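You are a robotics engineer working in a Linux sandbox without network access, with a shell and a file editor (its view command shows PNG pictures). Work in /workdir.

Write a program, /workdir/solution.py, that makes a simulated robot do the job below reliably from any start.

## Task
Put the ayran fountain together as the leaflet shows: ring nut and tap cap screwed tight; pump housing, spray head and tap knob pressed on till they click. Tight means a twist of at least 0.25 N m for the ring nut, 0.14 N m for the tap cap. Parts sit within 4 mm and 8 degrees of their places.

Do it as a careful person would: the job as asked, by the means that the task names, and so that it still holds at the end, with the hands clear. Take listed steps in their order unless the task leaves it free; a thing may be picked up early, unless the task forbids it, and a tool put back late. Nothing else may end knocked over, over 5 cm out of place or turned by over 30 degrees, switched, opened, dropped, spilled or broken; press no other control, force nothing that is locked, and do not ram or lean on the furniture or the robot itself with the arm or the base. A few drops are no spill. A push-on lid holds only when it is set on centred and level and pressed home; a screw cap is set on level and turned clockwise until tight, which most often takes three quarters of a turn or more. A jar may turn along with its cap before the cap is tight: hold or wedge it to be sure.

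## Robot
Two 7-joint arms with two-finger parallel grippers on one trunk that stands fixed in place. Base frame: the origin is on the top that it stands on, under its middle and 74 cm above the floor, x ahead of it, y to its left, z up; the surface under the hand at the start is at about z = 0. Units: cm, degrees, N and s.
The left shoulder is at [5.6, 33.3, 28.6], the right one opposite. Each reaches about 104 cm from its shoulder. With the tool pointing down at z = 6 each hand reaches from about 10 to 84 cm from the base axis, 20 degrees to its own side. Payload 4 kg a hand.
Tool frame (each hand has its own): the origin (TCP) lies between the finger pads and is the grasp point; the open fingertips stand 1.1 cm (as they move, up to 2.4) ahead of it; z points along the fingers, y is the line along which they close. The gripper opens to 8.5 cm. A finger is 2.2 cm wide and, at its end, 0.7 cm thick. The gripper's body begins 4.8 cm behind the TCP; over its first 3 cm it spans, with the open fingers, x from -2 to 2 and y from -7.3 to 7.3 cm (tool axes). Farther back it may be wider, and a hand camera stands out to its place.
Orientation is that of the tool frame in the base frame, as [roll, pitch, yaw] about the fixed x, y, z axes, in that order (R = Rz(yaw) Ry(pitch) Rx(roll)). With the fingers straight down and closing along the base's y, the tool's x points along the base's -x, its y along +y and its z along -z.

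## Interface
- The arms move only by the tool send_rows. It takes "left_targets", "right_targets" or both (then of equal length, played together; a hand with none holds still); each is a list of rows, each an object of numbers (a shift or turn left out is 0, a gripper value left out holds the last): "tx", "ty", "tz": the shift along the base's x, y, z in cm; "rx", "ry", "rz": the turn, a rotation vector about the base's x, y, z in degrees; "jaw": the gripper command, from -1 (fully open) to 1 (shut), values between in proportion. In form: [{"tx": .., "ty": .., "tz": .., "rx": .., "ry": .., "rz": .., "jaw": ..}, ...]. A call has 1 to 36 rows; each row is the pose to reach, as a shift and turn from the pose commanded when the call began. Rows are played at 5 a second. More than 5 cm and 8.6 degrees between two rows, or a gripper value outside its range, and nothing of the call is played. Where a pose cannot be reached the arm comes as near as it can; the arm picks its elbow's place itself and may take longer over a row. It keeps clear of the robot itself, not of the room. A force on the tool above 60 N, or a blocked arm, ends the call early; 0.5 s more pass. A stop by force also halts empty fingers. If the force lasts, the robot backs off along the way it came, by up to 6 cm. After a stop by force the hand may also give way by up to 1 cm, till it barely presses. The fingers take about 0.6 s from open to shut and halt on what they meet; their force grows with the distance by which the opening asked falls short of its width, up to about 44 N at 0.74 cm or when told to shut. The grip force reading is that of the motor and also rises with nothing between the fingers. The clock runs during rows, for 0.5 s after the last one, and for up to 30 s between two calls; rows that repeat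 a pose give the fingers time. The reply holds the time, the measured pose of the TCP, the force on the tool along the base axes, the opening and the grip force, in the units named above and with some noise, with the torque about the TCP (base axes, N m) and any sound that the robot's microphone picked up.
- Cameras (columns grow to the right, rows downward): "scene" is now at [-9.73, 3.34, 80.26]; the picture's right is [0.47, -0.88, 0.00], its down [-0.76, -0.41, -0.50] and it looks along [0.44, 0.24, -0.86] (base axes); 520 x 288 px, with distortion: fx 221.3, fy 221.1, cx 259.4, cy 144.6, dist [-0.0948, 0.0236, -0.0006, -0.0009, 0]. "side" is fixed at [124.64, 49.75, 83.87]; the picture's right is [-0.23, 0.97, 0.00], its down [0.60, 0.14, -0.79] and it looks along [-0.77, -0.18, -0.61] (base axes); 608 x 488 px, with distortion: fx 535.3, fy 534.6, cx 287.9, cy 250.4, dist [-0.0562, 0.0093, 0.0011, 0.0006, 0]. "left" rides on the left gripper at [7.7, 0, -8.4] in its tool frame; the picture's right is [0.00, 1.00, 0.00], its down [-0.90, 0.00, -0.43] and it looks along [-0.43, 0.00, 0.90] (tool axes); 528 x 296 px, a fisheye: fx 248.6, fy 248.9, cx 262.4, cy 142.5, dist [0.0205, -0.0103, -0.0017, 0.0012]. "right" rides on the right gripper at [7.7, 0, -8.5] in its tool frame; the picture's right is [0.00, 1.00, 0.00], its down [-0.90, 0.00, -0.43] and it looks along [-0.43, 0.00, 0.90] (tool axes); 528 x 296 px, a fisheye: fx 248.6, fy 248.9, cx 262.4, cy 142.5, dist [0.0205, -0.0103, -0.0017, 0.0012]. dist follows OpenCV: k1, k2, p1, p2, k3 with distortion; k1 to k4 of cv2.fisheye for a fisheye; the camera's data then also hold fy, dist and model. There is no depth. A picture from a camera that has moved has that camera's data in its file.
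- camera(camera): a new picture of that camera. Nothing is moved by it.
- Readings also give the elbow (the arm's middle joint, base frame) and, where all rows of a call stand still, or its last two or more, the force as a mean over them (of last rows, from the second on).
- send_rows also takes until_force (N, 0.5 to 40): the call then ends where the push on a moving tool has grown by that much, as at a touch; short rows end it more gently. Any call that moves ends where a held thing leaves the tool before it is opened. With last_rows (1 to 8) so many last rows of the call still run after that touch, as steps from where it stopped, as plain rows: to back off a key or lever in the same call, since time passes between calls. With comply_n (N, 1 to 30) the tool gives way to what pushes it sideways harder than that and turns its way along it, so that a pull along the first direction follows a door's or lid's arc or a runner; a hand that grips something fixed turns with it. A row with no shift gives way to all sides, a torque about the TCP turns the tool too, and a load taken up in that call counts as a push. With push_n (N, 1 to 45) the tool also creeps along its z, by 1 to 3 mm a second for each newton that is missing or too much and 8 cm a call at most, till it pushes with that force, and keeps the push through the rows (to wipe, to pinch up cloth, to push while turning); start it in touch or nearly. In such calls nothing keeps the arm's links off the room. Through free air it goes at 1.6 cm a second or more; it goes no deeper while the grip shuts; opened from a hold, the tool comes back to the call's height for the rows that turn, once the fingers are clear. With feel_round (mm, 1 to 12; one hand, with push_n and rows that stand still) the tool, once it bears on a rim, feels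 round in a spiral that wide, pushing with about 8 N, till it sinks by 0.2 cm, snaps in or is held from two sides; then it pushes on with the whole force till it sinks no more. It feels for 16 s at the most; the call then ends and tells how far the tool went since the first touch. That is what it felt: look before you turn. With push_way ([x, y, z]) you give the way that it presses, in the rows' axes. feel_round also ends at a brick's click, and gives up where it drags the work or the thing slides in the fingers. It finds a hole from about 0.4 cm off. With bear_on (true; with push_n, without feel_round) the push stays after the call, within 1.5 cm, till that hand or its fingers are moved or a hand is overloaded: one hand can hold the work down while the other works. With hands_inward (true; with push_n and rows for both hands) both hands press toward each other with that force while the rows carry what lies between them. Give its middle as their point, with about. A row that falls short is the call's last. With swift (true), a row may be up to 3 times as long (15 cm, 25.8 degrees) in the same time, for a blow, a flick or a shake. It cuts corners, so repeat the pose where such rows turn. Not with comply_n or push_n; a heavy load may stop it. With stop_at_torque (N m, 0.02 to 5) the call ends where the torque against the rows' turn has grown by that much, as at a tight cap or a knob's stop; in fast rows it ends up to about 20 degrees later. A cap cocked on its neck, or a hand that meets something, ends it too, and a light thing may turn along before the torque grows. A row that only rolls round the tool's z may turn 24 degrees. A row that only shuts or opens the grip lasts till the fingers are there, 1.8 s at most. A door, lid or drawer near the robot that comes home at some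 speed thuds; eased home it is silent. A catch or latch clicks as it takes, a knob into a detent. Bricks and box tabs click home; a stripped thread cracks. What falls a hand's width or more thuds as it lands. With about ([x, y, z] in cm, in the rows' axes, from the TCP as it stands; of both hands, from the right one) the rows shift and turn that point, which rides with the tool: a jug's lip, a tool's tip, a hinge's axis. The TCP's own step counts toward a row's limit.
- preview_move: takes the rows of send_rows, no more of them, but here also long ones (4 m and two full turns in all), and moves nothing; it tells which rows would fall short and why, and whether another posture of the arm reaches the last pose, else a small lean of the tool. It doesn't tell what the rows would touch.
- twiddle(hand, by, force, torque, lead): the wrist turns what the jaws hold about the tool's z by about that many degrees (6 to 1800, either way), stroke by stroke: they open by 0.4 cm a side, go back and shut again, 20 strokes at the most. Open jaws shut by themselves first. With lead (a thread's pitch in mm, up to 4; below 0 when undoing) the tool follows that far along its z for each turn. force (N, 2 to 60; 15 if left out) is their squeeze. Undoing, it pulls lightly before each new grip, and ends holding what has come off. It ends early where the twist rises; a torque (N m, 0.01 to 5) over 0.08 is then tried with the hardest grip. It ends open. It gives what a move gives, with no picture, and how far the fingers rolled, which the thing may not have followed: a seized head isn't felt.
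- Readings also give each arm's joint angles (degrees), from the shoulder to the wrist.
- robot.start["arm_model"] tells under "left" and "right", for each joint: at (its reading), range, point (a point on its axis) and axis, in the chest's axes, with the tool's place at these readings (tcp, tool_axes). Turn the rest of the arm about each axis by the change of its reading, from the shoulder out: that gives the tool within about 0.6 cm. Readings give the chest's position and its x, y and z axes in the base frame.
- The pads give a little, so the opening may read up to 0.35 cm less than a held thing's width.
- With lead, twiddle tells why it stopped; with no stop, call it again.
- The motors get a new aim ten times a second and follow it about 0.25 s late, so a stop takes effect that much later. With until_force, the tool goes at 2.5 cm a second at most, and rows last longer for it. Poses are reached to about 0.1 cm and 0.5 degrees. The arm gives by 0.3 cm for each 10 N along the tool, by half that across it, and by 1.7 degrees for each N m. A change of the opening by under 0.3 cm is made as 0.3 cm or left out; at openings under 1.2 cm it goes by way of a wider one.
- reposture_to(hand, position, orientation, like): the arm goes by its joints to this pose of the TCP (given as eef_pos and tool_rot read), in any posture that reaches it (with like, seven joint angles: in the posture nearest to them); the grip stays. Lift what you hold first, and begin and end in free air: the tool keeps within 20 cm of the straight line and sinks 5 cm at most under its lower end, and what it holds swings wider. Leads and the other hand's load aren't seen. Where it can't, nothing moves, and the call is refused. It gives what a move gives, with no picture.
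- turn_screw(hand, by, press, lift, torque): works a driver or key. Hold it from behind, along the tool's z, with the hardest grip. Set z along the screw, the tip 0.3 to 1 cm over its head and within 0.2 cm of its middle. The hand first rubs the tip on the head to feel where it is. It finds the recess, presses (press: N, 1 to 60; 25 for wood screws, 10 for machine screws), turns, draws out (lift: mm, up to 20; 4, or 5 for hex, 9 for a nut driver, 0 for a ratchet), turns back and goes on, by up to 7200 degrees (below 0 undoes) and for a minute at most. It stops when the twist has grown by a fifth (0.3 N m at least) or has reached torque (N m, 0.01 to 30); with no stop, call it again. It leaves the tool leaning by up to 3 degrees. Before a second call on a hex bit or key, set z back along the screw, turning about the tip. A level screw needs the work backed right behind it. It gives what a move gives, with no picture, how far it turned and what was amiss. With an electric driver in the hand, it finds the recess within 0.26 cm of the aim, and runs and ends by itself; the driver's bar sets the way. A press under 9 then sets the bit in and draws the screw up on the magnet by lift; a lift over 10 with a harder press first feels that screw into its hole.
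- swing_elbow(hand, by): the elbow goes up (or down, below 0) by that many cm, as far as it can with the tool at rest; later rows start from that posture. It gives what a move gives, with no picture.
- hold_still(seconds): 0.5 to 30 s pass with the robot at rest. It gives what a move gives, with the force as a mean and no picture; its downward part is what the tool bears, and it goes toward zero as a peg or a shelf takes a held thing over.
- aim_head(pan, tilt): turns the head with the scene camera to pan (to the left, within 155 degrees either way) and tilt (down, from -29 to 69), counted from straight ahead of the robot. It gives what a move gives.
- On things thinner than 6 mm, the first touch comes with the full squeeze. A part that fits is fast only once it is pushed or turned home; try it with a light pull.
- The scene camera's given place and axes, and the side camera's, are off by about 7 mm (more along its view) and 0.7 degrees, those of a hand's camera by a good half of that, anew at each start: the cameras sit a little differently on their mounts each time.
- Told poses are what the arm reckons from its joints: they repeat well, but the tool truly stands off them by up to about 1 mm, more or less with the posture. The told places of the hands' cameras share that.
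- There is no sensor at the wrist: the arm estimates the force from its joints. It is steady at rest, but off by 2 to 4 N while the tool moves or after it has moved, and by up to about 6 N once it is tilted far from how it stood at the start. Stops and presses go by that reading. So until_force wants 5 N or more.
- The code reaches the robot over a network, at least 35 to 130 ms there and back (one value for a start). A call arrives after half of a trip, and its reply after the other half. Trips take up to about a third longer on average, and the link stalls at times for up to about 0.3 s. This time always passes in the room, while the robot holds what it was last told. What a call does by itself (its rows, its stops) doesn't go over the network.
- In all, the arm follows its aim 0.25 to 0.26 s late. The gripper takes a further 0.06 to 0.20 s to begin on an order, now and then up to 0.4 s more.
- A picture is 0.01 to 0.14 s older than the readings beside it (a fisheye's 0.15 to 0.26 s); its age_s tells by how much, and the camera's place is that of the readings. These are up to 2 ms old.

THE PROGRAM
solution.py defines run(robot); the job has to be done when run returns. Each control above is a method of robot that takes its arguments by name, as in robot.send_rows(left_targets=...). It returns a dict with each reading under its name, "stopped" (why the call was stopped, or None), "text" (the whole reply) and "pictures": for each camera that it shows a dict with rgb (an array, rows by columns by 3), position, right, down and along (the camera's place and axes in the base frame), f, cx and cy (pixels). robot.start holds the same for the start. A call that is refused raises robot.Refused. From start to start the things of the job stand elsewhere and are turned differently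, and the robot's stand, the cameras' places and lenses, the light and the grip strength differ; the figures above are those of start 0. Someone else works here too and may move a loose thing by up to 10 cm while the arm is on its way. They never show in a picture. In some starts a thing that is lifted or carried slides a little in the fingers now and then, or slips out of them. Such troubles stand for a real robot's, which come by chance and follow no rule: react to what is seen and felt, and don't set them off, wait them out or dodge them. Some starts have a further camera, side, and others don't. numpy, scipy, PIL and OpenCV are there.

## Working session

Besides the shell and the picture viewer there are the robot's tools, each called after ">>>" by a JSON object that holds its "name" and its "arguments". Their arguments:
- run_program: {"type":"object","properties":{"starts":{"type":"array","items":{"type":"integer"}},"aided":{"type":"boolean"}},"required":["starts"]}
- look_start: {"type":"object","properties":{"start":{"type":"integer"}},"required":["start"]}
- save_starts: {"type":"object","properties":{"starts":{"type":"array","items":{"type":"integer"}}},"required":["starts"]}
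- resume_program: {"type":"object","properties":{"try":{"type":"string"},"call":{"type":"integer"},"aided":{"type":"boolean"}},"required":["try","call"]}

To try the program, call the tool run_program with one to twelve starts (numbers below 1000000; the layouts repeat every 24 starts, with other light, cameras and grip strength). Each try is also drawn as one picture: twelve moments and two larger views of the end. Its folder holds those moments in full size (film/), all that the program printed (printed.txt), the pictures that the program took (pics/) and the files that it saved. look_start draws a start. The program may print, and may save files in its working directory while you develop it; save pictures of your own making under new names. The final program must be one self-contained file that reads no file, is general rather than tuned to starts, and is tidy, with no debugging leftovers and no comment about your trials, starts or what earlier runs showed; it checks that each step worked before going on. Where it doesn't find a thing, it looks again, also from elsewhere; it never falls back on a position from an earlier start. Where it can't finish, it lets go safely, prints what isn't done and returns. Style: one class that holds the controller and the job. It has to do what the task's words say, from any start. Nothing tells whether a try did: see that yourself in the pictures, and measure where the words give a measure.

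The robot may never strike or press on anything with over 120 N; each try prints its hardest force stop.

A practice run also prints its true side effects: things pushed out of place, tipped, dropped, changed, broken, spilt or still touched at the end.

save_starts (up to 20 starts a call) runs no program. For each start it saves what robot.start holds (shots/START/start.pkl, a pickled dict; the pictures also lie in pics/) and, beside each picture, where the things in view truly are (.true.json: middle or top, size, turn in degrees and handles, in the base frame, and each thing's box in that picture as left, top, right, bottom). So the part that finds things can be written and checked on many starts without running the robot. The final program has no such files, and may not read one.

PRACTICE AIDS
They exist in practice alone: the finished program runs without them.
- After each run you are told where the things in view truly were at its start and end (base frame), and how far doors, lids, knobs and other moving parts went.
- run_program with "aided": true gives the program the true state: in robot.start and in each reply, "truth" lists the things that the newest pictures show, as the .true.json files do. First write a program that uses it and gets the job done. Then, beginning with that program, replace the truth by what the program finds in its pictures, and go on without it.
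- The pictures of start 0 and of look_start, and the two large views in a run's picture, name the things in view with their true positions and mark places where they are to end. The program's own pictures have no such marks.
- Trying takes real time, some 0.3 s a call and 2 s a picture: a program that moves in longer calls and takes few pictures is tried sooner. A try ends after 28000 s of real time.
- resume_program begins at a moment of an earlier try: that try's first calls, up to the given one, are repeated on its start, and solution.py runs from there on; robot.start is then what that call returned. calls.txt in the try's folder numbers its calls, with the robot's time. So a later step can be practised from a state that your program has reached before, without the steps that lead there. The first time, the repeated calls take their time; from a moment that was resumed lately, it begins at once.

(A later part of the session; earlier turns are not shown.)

```bash
cd /workdir && cat src/e_motion.py src/f_job.py src/g_run.py dev/debug.py dev/mk.sh
```

```text
    # ------------------------------------------------------------------ moving

    def call(self, control, **arguments):
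        reply = getattr(self.robot, control)(**arguments)
        self.now = {**self.now, **reply}
        self.heard += str(reply.get('heard', ''))
        if 'left the tool' in (reply['stopped'] or ''):
            raise RuntimeError('it slipped out of the fingers')
        return reply

    def hand(self, side='left'):
        return pose(self.now[f'{side}_eef_pos'], *self.now[f'{side}_tool_rot'][::-1]) @ pose(pitch=180)

    def here(self, side='left'):
        return stance(self.hand(side), side, self.now[f'{side}_joint angles'])

    def look(self):
        picture = self.call('camera', camera='left')['pictures']['left']
        return self.view_of(picture, self.hand(), self.now['left_width'])

    @staticmethod
    def rows(start, frames, width=None):
        turns = Rotation.from_matrix(frames[:, :3, :3] @ start[:3, :3].T).as_rotvec(degrees=True)
        jaw = {} if width is None else {'jaw': 1 - 2 * width / WIDE}
        return [dict(zip(('tx', 'ty', 'tz', 'rx', 'ry', 'rz'), row), **jaw)
                for row in np.c_[frames[:, :3, 3] - start[:3, 3], turns].tolist()]

    def follow(self, frames, side='left', width=None, touch=None):
        """Takes a hand through poses. With touch (N) it stops at that push and returns True."""
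        options, size = ({'until_force': touch}, 36) if touch else ({}, 20)
        frames = frames if touch else np.concatenate([frames, frames[[-1, -1]]])
        for piece in np.array_split(frames, -(-len(frames) // size)):
            stopped = self.call('send_rows', **{f'{side}_targets': self.rows(self.hand(side), piece, width)}, **options)['stopped']
            if stopped and touch:
                return True
            if stopped or np.linalg.norm((self.hand(side) - piece[-1])[:3, 3]) > 1.5:
                raise RuntimeError(f'the {side} hand did not get where it was sent')
        return False

    def glide(self, goal, step=2.0, side='left', **options):
        """Moves a hand in a straight line, by step cm a row."""
        return self.follow(paced([[self.here(side), stance(goal, side)]], step), side, **options)

    def set_jaws(self, width, sides=('left',)):
        self.call('send_rows', **{f'{side}_targets': [{'jaw': 1 - 2 * width / WIDE}] * 4 for side in sides})

    def gaps(self, hands, spheres, skip=()):
        """For each pose of a hand, the distance from each of its spheres to what stands around."""
        points = spheres[:, :3] @ hands[:, :3, :3].transpose(0, 2, 1) + hands[:, None, :3, 3]
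        return np.min([self.room(points, skip), gap(ROBOT, points), gap(LEAFLET, points - [self.hindmost, 0, 0])], 0) - spheres[:, 3]

    @staticmethod
    def bulk(width, name=None, grasp=None):
        """The spheres that cover a hand and the part that it holds."""
        load = into_base(grasp, skin(SHAPES[name])) if name else np.empty((0, 3))
        return np.vstack([hand_spheres(width), np.c_[load, np.zeros(len(load))]])

    def awkwardness(self, hands, spheres, side='left', skip=(), backs=(0, 3, 7, 12)):
        """How hard each pose is to come to along the hand's z, for what stands around and for the joints."""
        crowding = [np.exp(-self.gaps(hands @ pose(back * UP), spheres, skip) / 0.35).sum(1) for back in backs]
        return np.sum(crowding, 0) + strain(hands, side) + strain(hands @ pose(backs[-1] * UP), side) + (joints(hands, side)[:, 6] / 400) ** 2

    def travel(self, goal, side='left', width=None):
        """Takes a hand to a pose by the shortest way that keeps well clear of everything."""
        start, end = self.here(side), stance(goal, side)
        spheres = self.bulk(max(width or 0, self.now[f'{side}_width']), *(self.held or ())[:2] if side == 'left' else ())
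        ways = []
        for leave, arrive, bulge in product((0, 4, 9, 15, 22, 30), (0, 4, 9, 15, 22, 30), (0, 0.35)):
            middle = arc(backed(start, leave), backed(end, arrive), bulge, side)
            ways.append([[start, middle[0]]] * (leave > 0) + [middle] + [[middle[-1], end]] * (arrive > 0))
        best, best_cost = None, np.inf
        for hands, legs in sorted(((paced(legs, 1.5), legs) for legs in ways), key=lambda way: len(way[0])):
            if len(hands) >= best_cost:
                break
            cost = len(hands) + (100 * np.exp(-self.gaps(hands, spheres).min(1) / 0.6) + 5 * strain(hands, side)).sum()
            if cost < best_cost:
                best, best_cost = legs, cost
        self.note('travel', side, end.round(1), 'cost', round(best_cost), 'gap', self.gaps(paced(best, 1.5), spheres).min().round(1))
        self.follow(paced(best, 3.0 if self.held else 4.5), side, width)
        if abs(self.now[f'{side}_joint angles'][2]) > 20 and self.gaps(goal[None], spheres).min() > 3:
            self.raise_elbow(goal, side)

    def raise_elbow(self, goal, side):
        """Brings the elbow, which drifts aside on long ways, back up."""
        try:
            self.call('reposture_to', hand=side, position=goal[:3, 3].tolist(), like=joints(goal, side).tolist(),
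                      orientation=angles(goal @ pose(pitch=180))[::-1].tolist())
        except self.robot.Refused:
            return
        self.glide(goal, side=side)

    def look_from(self, goal, width=None):
        self.travel(goal, width=width)
        return self.look()

    def tour(self, hands):
        """The views from those of these poses that the left hand can take with ease."""
        easy = self.awkwardness(np.array(hands), hand_spheres(WIDE), backs=(0,)) < 2
        return [self.look_from(hand, WIDE) for hand in np.array(hands)[easy]]

    # ------------------------------------------------------------------ getting the lie of the table

    def survey(self):
        """Finds the fountain, the camera's seat on the hand, and all the parts."""
        self.travel(pose((48, -30, 44), -120), 'right')
        views, missing = [], list(BLOTS)
        for points in SURVEYS:
            views += self.tour([pose((x, y, 36), yaw) for x, y, yaw in points])
            self.learn_table_colour(views)
            if 'fountain' in missing and not self.find(['fountain'], views):
                self.circle_fountain(views)
            missing = self.find([name for name in missing if name not in self.things], views)
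            if not missing:
                break
        if 'fountain' in missing:
            raise RuntimeError('the fountain is nowhere to be seen')
        self.hindmost = min(frame[0, 3] for name, frame in self.things.items())

    def circle_fountain(self, views):
        around = ((1, 3, 26, -270), (9, 0, 28, -270), (5, -6, 25, -180), (2, 8, 33, -180), (9, -2, 27, -90), (1, -4, 29, -90))
        close = self.tour([pose(self.things['fountain'][:3, 3] + place[:3], place[3]) for place in around])
        support = self.calibrate(close + self.best_views('fountain', self.things['fountain'], views, 2))
        self.note('calibrated', support)
        if support < 0.5:
            del self.things['fountain']

    def find_again(self, name, views=()):
        """Looks for a thing that is not where it was: first around there, then all over the table."""
        name = 'block' if name in ('riser', 'piston') else name
        near = self.things.get(name, self.hand())[:3, 3] * [1, 1, 0]
        views, before = list(views), dict(self.things)
        rounds = [[(*near[:2] + 6 * heading(yaw)[:2], yaw) for yaw in (-90, -270)], *SURVEYS]
        for points in rounds:
            self.things = dict(before)
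            views += self.tour([pose((x, y, 36), yaw) for x, y, yaw in points])
            if not self.find([name], views):
                return
        raise RuntimeError('it is nowhere to be seen')

    def sighted(self, name, frame, views, solids=None, roam=1.0):
        """A thing's pose near the one expected, or None if the views don't show it there."""
        seen, support = self.settle(name, frame, views, roam, solids)
        self.note('sighted', name, seen, support, (seen - frame)[:2, 3].round(2))
        return seen if support > 0.4 else None

    # ------------------------------------------------------------------ taking a part and setting it on

    def seat(self, name):
        """Where a part is to stand, at the table's height."""
        frame = self.things[STEPS[name].onto] @ pose((AHEAD.get(name, 0), 0, 0))
        return pose(frame[:3, 3] * [1, 1, 0], angles(frame)[0])

    def plan(self, name):
        """The easiest way to hold a part: the hand's pose in the part's frame, and the part's turns at both ends."""
        grip, step = GRIPS[name], STEPS[name]
        turns = pose(yaw=np.arange(0, 360, 180 if name in TURNS else 15))
        plans, passed = [], (name, step.onto) if step.onto in ('riser', 'piston') else (name,)
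        for lean, way in product({0, grip.lean / 2, -grip.lean / 2, grip.lean, -grip.lean}, (1, -1) if grip.aside else (0,)):
            height = grip.height + FINGER / 2 * abs(np.sin(np.radians(lean)))
            hold = pose((0, way * grip.aside, height), pitch=lean) @ pose(tip_reach(grip.width) * UP)
            spheres = np.vstack([hand_spheres(grip.opening), hand_spheres(grip.width)])
            take = self.awkwardness(self.things[name] @ turns @ hold, spheres, skip=(name,))
            put = self.awkwardness(self.seat(name) @ pose(step.rest * UP) @ turns @ hold, spheres, skip=passed)
            plans.append((take.min() + put.min() + abs(lean) / max(grip.lean, 1) * (1 if grip.lean > 24 else 4), hold, turns[take.argmin()], turns[put.argmin()]))
        best = min(plans, key=lambda plan: plan[0])
        self.note('plan', name, np.round([plan[0] for plan in plans], 1), angles(best[1]).round())
        return best[1:]

    def take(self, name):
        """Picks a part up, and returns the turn with which it is to be set on."""
        grip = GRIPS[name]
        top = max(solid.z1 for solid in SHAPES[name])
        for _ in range(4):
            hold, turn, final_turn = self.plan(name)
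            back = pose(max(top + 2.5, 6.5 - self.things[name][2, 3]) * UP - grip.height * UP)
            view = self.look_from(self.things[name] @ turn @ hold @ back, grip.opening)
            seen = self.sighted(name, self.things[name], [view])
            if seen is None:
                self.find_again(name, [view])
                continue
            moved, self.things[name] = np.linalg.norm((seen - self.things[name])[:3, 3]), seen
            if moved < 0.6:
                break
        else:
            raise RuntimeError('it would not stay in sight')
        goal = self.things[name] @ turn @ hold
        self.glide(goal @ pose((top - grip.height + 1.0) * UP))
        if self.glide(goal, 0.5, touch=8):
            raise RuntimeError('the fingers met something on their way to it')
        self.glide(goal)
        self.set_jaws(0)
        if not -0.7 < self.now['left_width'] - grip.width < 0.3 or self.now['left_width'] < 0.15:
            raise RuntimeError('the fingers did not close on it')
        origin = self.things.pop(name) @ turn
        self.held = name, np.linalg.inv(self.hand()) @ origin, origin
        self.heard = ''
        self.note('gripped', name, self.look())
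        self.glide(pose(3.0 * UP) @ self.hand(), 1.0)
        self.note('lifted', name, self.look())
        self.glide(self.hand() @ pose(5 * UP))
        return final_turn

    def put(self, name, turn):
        """Sets the held part on its seat and lets go of it."""
        step = STEPS[name]
        seat = self.seat(name) @ turn

        def hand_at(height):
            return seat @ pose(height * UP) @ np.linalg.inv(self.held[1])
        self.travel(hand_at(step.entry + 1.0) @ pose(4 * UP))
        self.glide(hand_at(step.entry + 0.8))
        self.note('hover', name, self.look(), seat)
        self.glide(hand_at(step.rest - 0.4), 0.2, touch=7)
        if self.foot() > step.rest + 0.3:
            self.note('feel', name, self.foot())
            self.call('send_rows', left_targets=[{}] * 2, push_n=9, feel_round=6, push_way=[0, 0, -1])
            self.glide(pose((step.rest - 0.4 - self.foot()) * UP) @ self.hand(), 0.2, touch=7)
        self.note('set', name, self.foot())
        if self.foot() > step.rest + 0.3:
            raise RuntimeError('it would not go on')
        if name == 'piston':
            self.glide(pose((step.home - 0.3 - self.foot()) * UP) @ self.hand(), 0.3, touch=25)
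            self.note('set', name, self.foot())
        self.things[name] = self.hand() @ self.held[1]
        self.placed.append(name)
        self.let_go()

    def foot(self):
        return (self.hand() @ self.held[1])[2, 3]

    def let_go(self):
        name, self.held = self.held[0], None
        self.set_jaws(GRIPS[name].width + 1.0)
        self.glide(self.hand() @ pose(5 * UP), 1.0)

    # ------------------------------------------------------------------ the basin

    def carry(self, grasp, goal, step, touch=None):
        """Moves the basin, whose pose in the right hand is grasp, with both hands."""
        start = self.hand('right') @ grasp
        frames = paced([[np.r_[frame[:3, 3], angles(frame)] for frame in (start, goal)]], step)
        for piece in np.array_split(frames, -(-len(frames) // 34)):
            start = self.hand('right') @ grasp
            rows = self.rows(start, piece if touch else np.concatenate([piece, piece[[-1, -1]]]))
            if self.call('send_rows', left_targets=rows, right_targets=rows, about=(start - self.hand('right'))[:3, 3].tolist(),
                         **({'until_force': touch} if touch else {}))['stopped']:
                return True
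        return False

    def move_basin(self):
        grip, step = GRIPS['basin'], STEPS['basin']
        for _ in range(4):
            basin = self.things['basin']
            views = self.tour(basin @ pose([(3, 4, 20), (3, -4, 20), (0, 0, 22)], [-270, -90, -180]))
            seen = self.sighted('basin', basin, views)
            if seen is not None:
                break
            self.find_again('basin', views)
        else:
            raise RuntimeError('it would not stay in sight')
        self.things['basin'], seat, holds = seen, self.seat('basin'), {}
        for side, sign in SIDES.items():
            options = pose((0, sign * grip.aside, grip.height + tip_reach(grip.width)), [-90, 90])
            costs = sum(self.awkwardness(frame @ options, self.bulk(grip.opening), side, ('basin',), (0, 5))
                        for frame in (seen, seat @ pose(step.rest * UP)))
            holds[side] = options[(costs + [0, 0.5]).argmin()]
            self.travel(seen @ holds[side] @ pose(5 * UP), side, grip.opening)
        for side, hold in holds.items():
            if self.glide(seen @ hold, 0.5, side, touch=8):
                raise RuntimeError('the fingers met something on their way to it')
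            self.glide(seen @ hold, side=side)
        self.set_jaws(0, SIDES)
        if any(abs(self.now[f'{side}_width'] - grip.width) > 0.4 for side in SIDES):
            raise RuntimeError('the fingers did not close on it')
        grasp = np.linalg.inv(self.hand('right')) @ seen
        self.note('gripped', 'basin', self.look())
        self.carry(grasp, seen @ pose(2 * UP), 0.5)
        self.note('lifted', 'basin', self.look())
        self.carry(grasp, seen @ pose((step.entry + 2) * UP), 2.0)
        self.carry(grasp, seat @ pose((step.entry + 2) * UP), 2.0)
        self.note('hover', 'basin', self.look(), seat)
        self.carry(grasp, seat @ pose(17.5 * UP), 0.4, touch=8)
        self.note('hover', 'basin', self.look(), seat)
        self.carry(grasp, seat @ pose((step.rest - 0.4) * UP), 0.15, touch=8)
        self.things['basin'] = self.hand('right') @ grasp
        self.note('set', 'basin', self.things['basin'][2, 3])
        if self.things['basin'][2, 3] > step.rest + 0.3:
            raise RuntimeError('it would not go on')
        self.placed.append('basin')
        self.set_jaws(grip.opening, SIDES)
        self.carry(grasp, self.things['basin'] @ pose(6 * UP), 1.5)
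        self.travel(pose((48, -30, 44), -120), 'right')

    # ------------------------------------------------------------------ making a part fast

    def over(self, name, height, width):
        """The easiest pose of an upright hand with its fingertips that high over a part's foot."""
        hands = pose(self.things[name][:3, 3] + (height + tip_reach(width)) * UP, np.arange(0, 360, 15))
        costs = self.awkwardness(hands, self.bulk(width), skip=(name,), backs=(0, 5))
        return hands[(costs + abs(hands[:, :2, 0] - self.hand()[:2, 0]).sum(1) / 4).argmin()]

    def screw(self, name):
        """Turns a part clockwise till it is tight."""
        grip, (twist, squeeze, lead) = GRIPS[name], SCREWS[name]
        goal = self.over(name, grip.height, grip.width)
        self.travel(goal @ pose(4 * UP), width=grip.width + 0.8)
        if self.glide(goal, 0.4, touch=8):
            raise RuntimeError('the fingers met something on their way to it')
        for _ in range(6):
            reply = self.call('twiddle', hand='left', by=720, force=squeeze, torque=twist, lead=lead)
            self.note('twiddle', name, reply['stopped'], reply.get('fingers rolled'), reply.get('strokes'), self.here().round(2))
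            if 'torque asked for' in (reply['stopped'] or ''):
                break
            self.glide(pose((*goal[:2, 3], self.hand()[2, 3]), angles(self.hand())[0]))
        else:
            raise RuntimeError('it did not get tight')
        self.glide(self.hand() @ pose(4 * UP), 1.0)

    def press(self, name):
        """Presses a part home with the fingertips, and feels that it is there."""
        step = STEPS[name]
        goal = self.over(name, step.felt, step.apart)
        self.travel(goal @ pose(4 * UP), width=step.apart)
        self.glide(goal @ pose(1.0 * UP), 0.5, touch=8)
        deep = pose((step.home - self.things[name][2, 3] - 2.0) * UP) @ goal
        for force in (7, 20, 30, 40):
            self.glide(deep, 0.2, touch=force)
            height = self.hand()[2, 3] - tip_reach(self.now['left_width']) - step.felt
            self.note('pressed', name, force, round(height - step.home, 2), self.heard, self.now['left_width'])
            if height < step.home + 0.2 and (name not in CLICKS or 'snap' in self.heard):
                break
        else:
            raise RuntimeError('it would not go home')
        self.glide(self.hand() @ pose(4 * UP), 1.0)

    def confirm(self, name):
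        """Sees that a part stands in its place."""
        step = STEPS[name]
        expected = self.seat(name) @ pose(step.home * UP)
        self.things[name] = expected
        if name == 'basin':
            views = self.tour(expected @ pose([(3, 0, 15), (12, 0, 12)], [-90, -180]))
        elif name in TURNS:
            views = [self.look_from(self.hand() @ pose(4 * UP))]
        else:
            top = max(solid.z1 for solid in SHAPES[name])
            views = [self.look_from(self.over(name, max(top, step.entry - step.home) + 3, 4), 4)]
        seen = self.sighted(name, expected, views, roam=0.5)
        if seen is None or np.linalg.norm((seen - expected)[:3, 3]) > 0.5:
            raise RuntimeError('it does not stand in its place')
        self.things[name] = seen

    # ------------------------------------------------------------------ the job

    def fit_part(self, name):
        if name not in self.things:
            self.find_again(name)
        if name == 'basin':
            self.move_basin()
        else:
            self.put(name, self.take(name))
        if name in SCREWS:
            self.screw(name)
        if STEPS[name].felt:
            self.press(name)
        self.confirm(name)

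    def run(self):
        self.survey()
        for name in STEPS:
            self.fit_part(name)
        self.glide(self.hand() @ pose(5 * UP))


def run(robot):
    FountainJob(robot).run()


import pickle, time, traceback
np.set_printoptions(suppress=True, linewidth=200)
NAMES = {'fountain': 'ayran fountain', 'tray': 'drip tray', 'grid': 'drip grid', 'gasket': 'basin gasket', 'basin': 'copper basin', 'impeller': 'impeller', 'riser': 'riser tube', 'dish': 'froth dish', 'piston': 'tap piston', 'nut': 'ring nut', 'housing': 'pump housing', 'head': 'spray head', 'cap': 'tap cap', 'knob': 'tap knob', 'block': 'drying block'}


LOG = open('log.txt', 'w', buffering=1)


def print(*a, **k):
    __import__('builtins').print(*a, file=LOG)


class Debug(FountainJob):
    def __init__(self, robot):
        super().__init__(robot)
        self.truth, self.count, self.calls, self.stage, self.inhand = {}, 0, 0, 'survey', None
        self.learn(robot.start)

    def learn(self, r):
        t = r.get('truth')
        for x in (t['things'] if isinstance(t, dict) else t or []):
            old = self.truth.get(x['name'])
            short = [k for k, v in NAMES.items() if v == x['name']]
            if old and short and np.linalg.norm(np.subtract(old['centre'], x['centre'])) > 0.4 and short[0] != self.stage:
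                print(f'[{self.calls}] MOVED', x['name'], old['centre'], x['centre'], x['tilt'])
            self.truth[x['name']] = x

    def true(self, n):
        t = self.truth.get(NAMES[n])
        if t is None: return None
        f = t['yaw'] - 90
        return np.array([*t['centre'][:2], t['foot_top_z'][0]]) - heading(f) * {'fountain': 4.5, 'basin': 2.7}.get(n, 0), t['yaw'] - 90, t['tilt']

    def err(self, n, F):
        t = self.true(n)
        if t is None: return ''
        return f"err {(F[:3, 3] - t[0]).round(2)}" + (f" yaw {(angles(F)[0] - t[1] + 90) % 180 - 90:.1f}" if n in TURNS else '') + (f' tilt {t[2]}' if t[2] else '')

    def call(self, control, **a):
        self.calls += 1
        r = getattr(self.robot, control)(**a)
        self.learn(r)
        if (r['stopped'] and 'as much as was asked' not in r['stopped']) or r.get('heard'):
            print(f'[{self.calls}] {control} stopped:', r['stopped'], '| heard', r.get('heard'))
        for l in r['text'].split('\n'):
            if 'reach' in l or 'short' in l: print(f'[{self.calls}]   >', l)
        robot, self.robot = self.robot, SimpleNamespace(**{control: lambda **k: r})
        try: return super().call(control, **a)
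        finally: self.robot = robot

    def view_of(self, picture, hand, width):
        self.count += 1
        p = dict(picture); p.update(tcp=self.now['left_eef_pos'], rpy=self.now['left_tool_rot'], width=width, q=self.now['left_joint angles'],
                                    truth=dict(self.truth), mount=self.mount, things=dict(self.things), held=self.held, placed=list(self.placed), table=self.table)
        pickle.dump(p, open(f'p{self.count:03d}_{self.stage}.pkl', 'wb'))
        v = super().view_of(picture, hand, width); v.number = self.count
        return v

    def fit_part(self, name):
        self.stage = name
        print(f'[{self.calls}] ==== {name} t={self.now["clock"]}')
        return super().fit_part(name)

    def find(self, names, views):
        r = super().find(names, views)
        for n in names:
            print(f'[{self.calls}] found', n, *((self.things[n][:2, 3].round(1), self.err(n, self.things[n])) if n in self.things else ('NOT',)))
        return r

    def note(self, what, *w):
        head = f'[{self.calls}] {what}'
        if what == 'calibrated': print(head, round(w[0], 2), self.err('fountain', self.things['fountain']), self.mount[:3, 3].round(2), angles(self.mount).round(2))
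        elif what == 'sighted': print(head, w[0], f'p{self.count} sup {w[2]:.2f} shift', w[3], self.err(w[0], w[1]))
        elif what in ('gripped', 'lifted', 'hover'):
            t = self.true(w[0])
            belief = self.held[1][:3, 3].round(2) if self.held else ''
            print(head, w[0], f'p{self.count} w {self.now["left_width"]} stance', self.here().round(1), 'belief', belief, *(('true', into_frame(self.hand(), t[0]).round(2), 'tilt', t[2]) if t else ()),
                  *(('to seat', (t[0] - w[2][:3, 3]).round(2)) if t and what == 'hover' else ()), 'F', self.now['left_contact_force'])
        elif what == 'set': print(head, w[0], round(w[1], 2), 'true', self.true(w[0]))
        else: print(head, *w)


def run(robot):
    job = Debug(robot)
    try: job.run()
    except Exception:
        print(traceback.format_exc()[-700:]); job.look()
    print('END', job.now['clock'], job.calls, job.placed)
    f = job.true('fountain')
    if f:
        for n in STEPS:
            t = job.true(n)
            if t: print('  final', n, into_frame(pose(f[0], f[1]), t[0]).round(2), 'tilt', t[2], *((round(t[1] - f[1], 1),) if n in TURNS else ()))
#!/bin/bash
cd /workdir
cat src/[a-f]_*.py > solution.py
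if [ "$1" = final ]; then cat src/g_run.py >> solution.py; else cat dev/debug.py >> solution.py; fi
python -m py_compile solution.py && wc -l solution.py
```

```bash
cd /workdir && cat dev/dig.py dev/dry.py dev/off.py dev/inhand.py tmp/pm.py; ls runs; ls runs/023*/ | head -40
```

```text
import sys, re, glob, os, numpy as np
def vec(s): return np.array(s.split(), float)
def digest(d):
    L = open(d + '/log.txt').read().split('\n'); out = []; stage = ''; ref = None; tb = False
    for l in L:
        keep = False
        if '====' in l: stage = l.split()[2]
        if any(k in l for k in ('MOVED', 'NOT', '  >', ' feel ', 'SAY', 'Error', 'crack', 'thud', 'in hand')): keep = True
        if 'stopped:' in l and 'snap' not in l and 'torque asked' not in l: keep = True
        if ' found ' in l and stage: keep = True
        m = re.search(r'err \[([^\]]*)\]', l)
        if m and np.abs(vec(m.group(1))).max() > (0.5 if 'found' in l else 0.2): keep = True
        m = re.search(r'sup ([\d.]+)', l)
        if m and float(m.group(1)) < 0.6: keep = True
        m = re.search(r'calibrated ([\d.]+)', l)
        if m and float(m.group(1)) < 0.7: keep = True
        m = re.search(r'belief \[([^\]]*)\] true \[([^\]]*)\] tilt (\d+)', l)
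        if m and (np.abs(vec(m.group(1)) - vec(m.group(2))).max() > 0.25 or int(m.group(3)) > 1): keep = True; l = re.sub(r'stance \[[^\]]*\]| F \[.*', '', l)
        m = re.search(r'to seat \[([^\]]*)\]', l)
        if m and np.abs(vec(m.group(1))[:2]).max() > 0.25: keep = True
        m = re.search(r'pressed \w+ (\d+)', l)
        if m and int(m.group(1)) >= 40: keep = True
        if keep: out.append('    ' + re.sub(r' +', ' ', l)[:230])
    end = [l for l in L if l.startswith('END')]
    HOME = dict(tray=(14.8,1.2),grid=(14.8,2.6),gasket=(0,13.5),basin=(0,14.3),nut=(0,14.7),impeller=(0,16.9),housing=(0,16.3),riser=(0,19.35),dish=(0,23.35),head=(0,28.6),piston=(14.8,14.9),cap=(14.8,18.9),knob=(14.8,21.9))
    bad = []
    for l in L:
        m = re.match(r'  final (\w+) \[([^\]]*)\] tilt (\d+)', l)
        if m:
            e = vec(m.group(2)) - [HOME[m.group(1)][0], 0, HOME[m.group(1)][1]]
            if np.linalg.norm(e) > 0.3 or int(m.group(3)) > 3: bad.append(m.group(1) + (str(e.round(2)) if len(bad) < 2 else ''))
    print(os.path.basename(d), ' '.join(end[0].split()[:3]) if end else 'NO END', 'last', stage, 'BAD ' + ' '.join(bad) if bad else 'ok', 'snaps', sum('heard snap' in l for l in L), 'tight', sum('twiddle stopped: the twist at the wrist rose to the torque' in l for l in L))
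    print('\n'.join(out[:int(os.environ.get('N', 25))])) if out else None
pat = sys.argv[1] if sys.argv[1:] else sorted(glob.glob('/workdir/runs/*'))[-1].split('/')[-1][:3]
for d in sorted(glob.glob(f'/workdir/runs/{pat}*')): digest(d)
from off import *
import json, warnings
class Kin:
    class Refused(Exception): pass
    def __init__(s, st):
        s.H={h:pose(st[h+'_eef_pos'],*st[h+'_tool_rot'][::-1])@pose(pitch=180) for h in SIDES}; s.w={'left':8.5,'right':8.5}; s.t=0; s.n=0; s.grip=0; s.start=s.r()
    def r(s,**k):
        o={'stopped':None,'clock':s.t}
        for h,H in s.H.items():
            o[h+'_eef_pos']=H[:3,3].tolist(); o[h+'_tool_rot']=angles(H@pose(pitch=180))[::-1].tolist(); o[h+'_width']=s.w[h]; o[h+'_joint angles']=joints(H,h).tolist()
        s.n+=1
        return {**o,**k}
    def send_rows(s,about=(0,0,0),**k):
        piv=s.H['right'][:3,3]+about
        for h in SIDES:
            rows=k.get(h+'_targets')
            if not rows: continue
            assert len(rows)<=36
            H0=s.H[h]; prev=H0
            for r in rows:
                H=H0.copy(); R=Rotation.from_rotvec([r.get(a,0) for a in('rx','ry','rz')],degrees=True).as_matrix(); H[:3,:3]=R@H0[:3,:3]
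                p=piv if np.any(about) else H0[:3,3]
                H[:3,3]=p+R@(H0[:3,3]-p)+[r.get(a,0) for a in('tx','ty','tz')]
                assert np.linalg.norm((H-prev)[:3,3])<5 and np.degrees(Rotation.from_matrix(H[:3,:3]@prev[:3,:3].T).magnitude())<8.6
                prev=H
                if 'jaw' in r: s.w[h]=(1-r['jaw'])*4.25 or s.grip
            s.H[h]=prev; s.t+=0.2*len(rows)+.5
        return s.r(heard='snap')
    def twiddle(s,**k): return s.r(stopped='torque asked for')
class Dry(FountainJob):
    def look(s): return None
    def note(s,what,*w):
        if what=='travel' and (w[-1]<1.0 or w[3]>150): print('   ',s.stage,what,*w)
        if what=='plan' and (w[1].min()>dict(gasket=23,nut=4,cap=4,grid=4).get(w[0],3) or s.verbose): print('   ',what,*w)
    def sighted(s,name,frame,views,**k):
        if not len(views): print('   no views',name)
        return frame
    def learn_table_colour(s,v): s.nv=len(v)
    def calibrate(s,v): s.nc=len(v); return 1
    def best_views(s,*a): return []
    def find(s,names,views):
        for n in names:
            for m in ([n,'riser','piston'] if n=='block' else [n]): s.things[m]=true_pose(s.T,m)
        return []
    def follow(s,frames,side='left',width=None,touch=None):
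        st=strain(frames,side).max()
        if st>3: print('   ',s.stage,'strain',side,round(st,1),joints(frames[strain(frames,side).argmax()],side).round())
        return super().follow(frames,side,width,touch)
    def fit_part(s,name):
        s.stage=name; s.robot.grip=GRIPS[name].width; super().fit_part(name)
    def press(s,name): s.robot.grip=0; super().press(name)
for k in (map(int,sys.argv[1:]) if sys.argv[1:] else range(24)):
    T={}
    for f in glob.glob(f'/workdir/shots/{k}/pics/*.true.json'):
        for t in json.load(open(f))['things']: T[t['name']]=t
    rb=Kin(pickle.load(open(f'/workdir/shots/{k}/start.pkl','rb'))); j=Dry(rb); j.T=T; j.stage='survey'; j.limit=3; j.verbose=len(sys.argv)==2
    print('layout',k); t=time.time(); j.run(); print('  time',round(rb.t),'calls',rb.n,'cpu',round(time.time()-t),'views',j.nv,j.nc)
import sys, glob, pickle, time, importlib
import numpy as np, cv2
np.set_printoptions(suppress=True, linewidth=160)
import os
def build(extra=()):
    parts = ['a_head', 'b_class', 'c_vision', 'd_find', 'e_motion', 'f_job']
    src = ''
    for p in parts:
        f = f'/workdir/src/{p}.py'
        if os.path.exists(f): src += open(f).read()
    return src
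exec(compile(build(), 'built', 'exec'))
NAMES = {'fountain': 'ayran fountain', 'tray': 'drip tray', 'grid': 'drip grid', 'gasket': 'basin gasket', 'basin': 'copper basin', 'impeller': 'impeller', 'riser': 'riser tube', 'dish': 'froth dish', 'piston': 'tap piston', 'nut': 'ring nut', 'housing': 'pump housing', 'head': 'spray head', 'cap': 'tap cap', 'knob': 'tap knob', 'block': 'drying block'}
def true_pose(T, n):
    t = T.get(NAMES[n])
    if t is None: return None
    f = t['yaw'] - 90 if n != 'block' else t['yaw'] - 90
    c = np.array([*t['centre'][:2], t['foot_top_z'][0]]) - heading(f) * {'fountain': 4.5, 'basin': 2.7}.get(n, 0)
    return pose(c, f)
class Fake:
    start = {}
    class Refused(Exception): pass
def job():
    return FountainJob(Fake())
def mount_of(x):
    m = np.eye(4); m[:3, :3] = Rotation.from_rotvec(x[3:6], degrees=True).as_matrix(); m[:3, 3] = x[:3]; return m
def load(j, pat):
    o = []
    for f in sorted(glob.glob(f'/workdir/runs/{pat}*.pkl')):
        p = pickle.load(open(f, 'rb'))
        if 'tcp' not in p: continue
        H = pose(p['tcp'], *p['rpy'][::-1]) @ pose(pitch=180)
        if 'mount' in p: j.mount = p['mount']
        v = j.view_of(p, H, p['width']); v.d = p; v.rgb = p['rgb']; v.name = f.split('/')[-1][:-4]; v.run = f.split('/')[-2]; o.append(v)
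    return o
def overlay(j, v, n, F, half=None, size=300, gain=1, dots=True, solids=None, centre=None, label=''):
    pts, px, nr = j.edges_in(v, n, F, solids)
    allp = j.project(v, into_base(F, outline(solids or SHAPES[n], into_frame(F, j.eye(v)), 0.3)[:, :3]))
    u = (allp.min(0) + allp.max(0)) / 2 if centre is None else j.project(v, into_base(F, centre))
    half = half or (allp.max(0) - allp.min(0)).max() / 2 + 8
    sc = size / 2 / half; x0, y0 = u - half
    im = cv2.warpAffine(v.rgb[..., ::-1].copy(), np.array([[sc, 0, -x0 * sc], [0, sc, -y0 * sc]]), (size, size), flags=cv2.INTER_CUBIC)
    if gain != 1: im = (255 * (im / 255.) ** (1 / gain)).astype(np.uint8)
    if dots:
        for q in (px - [x0, y0]) * sc: cv2.circle(im, (int(round(q[0] * 4)), int(round(q[1] * 4))), 4, (0, 255, 0), -1, cv2.LINE_AA, 2)
    cv2.putText(im, label or v.name[1:].replace('_left', ''), (3, 11), 0, 0.38, (0, 255, 255), 1)
    return im
def save(ims, cols, f='/workdir/tmp/m.png'):
    ims = list(ims); H = max(i.shape[0] for i in ims); W = max(i.shape[1] for i in ims)
    ims = [cv2.copyMakeBorder(i, 0, H - i.shape[0], 0, W - i.shape[1], 0) for i in ims]
    while len(ims) % cols: ims.append(np.zeros_like(ims[0]))
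    cv2.imwrite(f, np.vstack([np.hstack(ims[r:r + cols]) for r in range(0, len(ims), cols)]))
from off import *
import re
def pics(run):
    o={}
    for l in open(run+'/log.txt'):
        m=re.search(r'\] (gripped|lifted|hover) (\w+) p(\d+)',l)
        if m and m.group(2)!='basin': o.setdefault(m.group(2),{})[m.group(1)]=int(m.group(3))
    return o
def get(j,run,k):
    v=load(j,run.split('/')[-1]+f'/p{k:03d}')[0]; j.things=v.d['things']; return v
def measure(j,name,v,grasp,roam):
    def placing(x,view): return v.hand@pose((x[0],x[3],x[1]),pitch=x[2])@grasp, j.mount
    x,s=j.fit(name,[v],placing,(1,1,10,0.1),roam); return x,s
if __name__=='__main__':
  R={}; rng=np.random.default_rng(0)
  for run in sorted(glob.glob('/workdir/runs/02[23]*')):
    for name,d in pics(run).items():
        if 'hover' not in d: continue
        j=job(); row=[]
        for k in ('gripped','hover'):
            v=get(j,run,d[k]); g=v.d['held'][1]
            off=pose((rng.uniform(-.6,.6),0,rng.uniform(-.6,0)),pitch=rng.uniform(-6,6)) if k=='hover' else np.eye(4)
            x,s=measure(j,name,v,np.linalg.inv(off)@g,1.2 if k=='hover' else 0.3)
            F=v.hand@pose((x[0],x[3],x[1]),pitch=x[2])@np.linalg.inv(off)@g
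            t=v.d['truth'][NAMES[name]]; P=np.array([*t['centre'][:2],t['foot_top_z'][0]])
            e=into_frame(v.hand,F[:3,3])-into_frame(v.hand,P)
            row+=[*e,angles(np.linalg.inv(v.hand)@F@np.linalg.inv(g))[1],s]
        R.setdefault(name,[]).append(row)
  for n,r in R.items():
    r=np.array(r); d=r[:,5:9]-r[:,:4]
    print(f'{n:9s} grip',np.median(r[:,:5],0).round(2),'±',r[:,:4].std(0).round(2),'| hover',np.median(r[:,5:],0).round(2),'±',r[:,5:9].std(0).round(2),'minsup',r[:,9].min().round(2),'| diff max',abs(d).max(0).round(2))
import cv2, numpy as np, sys, pickle, glob
# pm.py cols scale crop(x0,y0,x1,y1|-) glob...
cols, sc, crop = int(sys.argv[1]), float(sys.argv[2]), sys.argv[3]
ims=[]
for g in sys.argv[4:]:
  for f in sorted(glob.glob(f'/workdir/runs/{g}*.pkl')):
    i=pickle.load(open(f,'rb'))['rgb'][...,::-1].copy()
    if crop!='-':
        x0,y0,x1,y1=map(int,crop.split(',')); i=i[y0:y1,x0:x1]
    i=cv2.resize(i,None,fx=sc,fy=sc,interpolation=cv2.INTER_CUBIC if sc>1 else cv2.INTER_AREA)
    cv2.putText(i,f.split('/')[-2].split('start')[1]+' '+f.split('/')[-1][1:-4].replace('_left',''),(4,12),0,0.4,(0,255,255),1); ims.append(i)
H=max(i.shape[0] for i in ims); W=max(i.shape[1] for i in ims)
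ims=[cv2.copyMakeBorder(i,0,H-i.shape[0],0,W-i.shape[1],0) for i in ims]
while len(ims)%cols: ims.append(np.zeros_like(ims[0]))
cv2.imwrite('/workdir/tmp/m.png',np.vstack([np.hstack(ims[r:r+cols]) for r in range(0,len(ims),cols)]))
003_start0
004_start7
005_start7
006_start7
007_start7
008_start7
009_start7
010_start7
011_start7
012_start7
013_start7
014_start7
015_start7
016_start7
017_start7
018_start102
018_start106
018_start111
018_start119
018_start96
018_start97
019_start7
020_start7
021_start7
022_start7
023_start100
023_start101
023_start104
023_start105
023_start106
023_start119
023_start96
023_start97
023_start98
023_start99
runs/023_start100/:
calls.txt
film
film.png
log.txt
p001_survey.pkl
p002_survey.pkl
p003_survey.pkl
p004_survey.pkl
p005_survey.pkl
p006_survey.pkl
p007_survey.pkl
p008_survey.pkl
p009_survey.pkl
p010_survey.pkl
p011_survey.pkl
p012_survey.pkl
p013_survey.pkl
p014_survey.pkl
p015_tray.pkl
p016_tray.pkl
p017_tray.pkl
p018_tray.pkl
p019_tray.pkl
p020_grid.pkl
p021_grid.pkl
p022_grid.pkl
p023_grid.pkl
p024_grid.pkl
p025_gasket.pkl
p026_gasket.pkl
p027_gasket.pkl
p028_gasket.pkl
p029_gasket.pkl
p030_basin.pkl
p031_basin.pkl
p032_basin.pkl
p033_basin.pkl
p034_basin.pkl
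p035_basin.pkl
```

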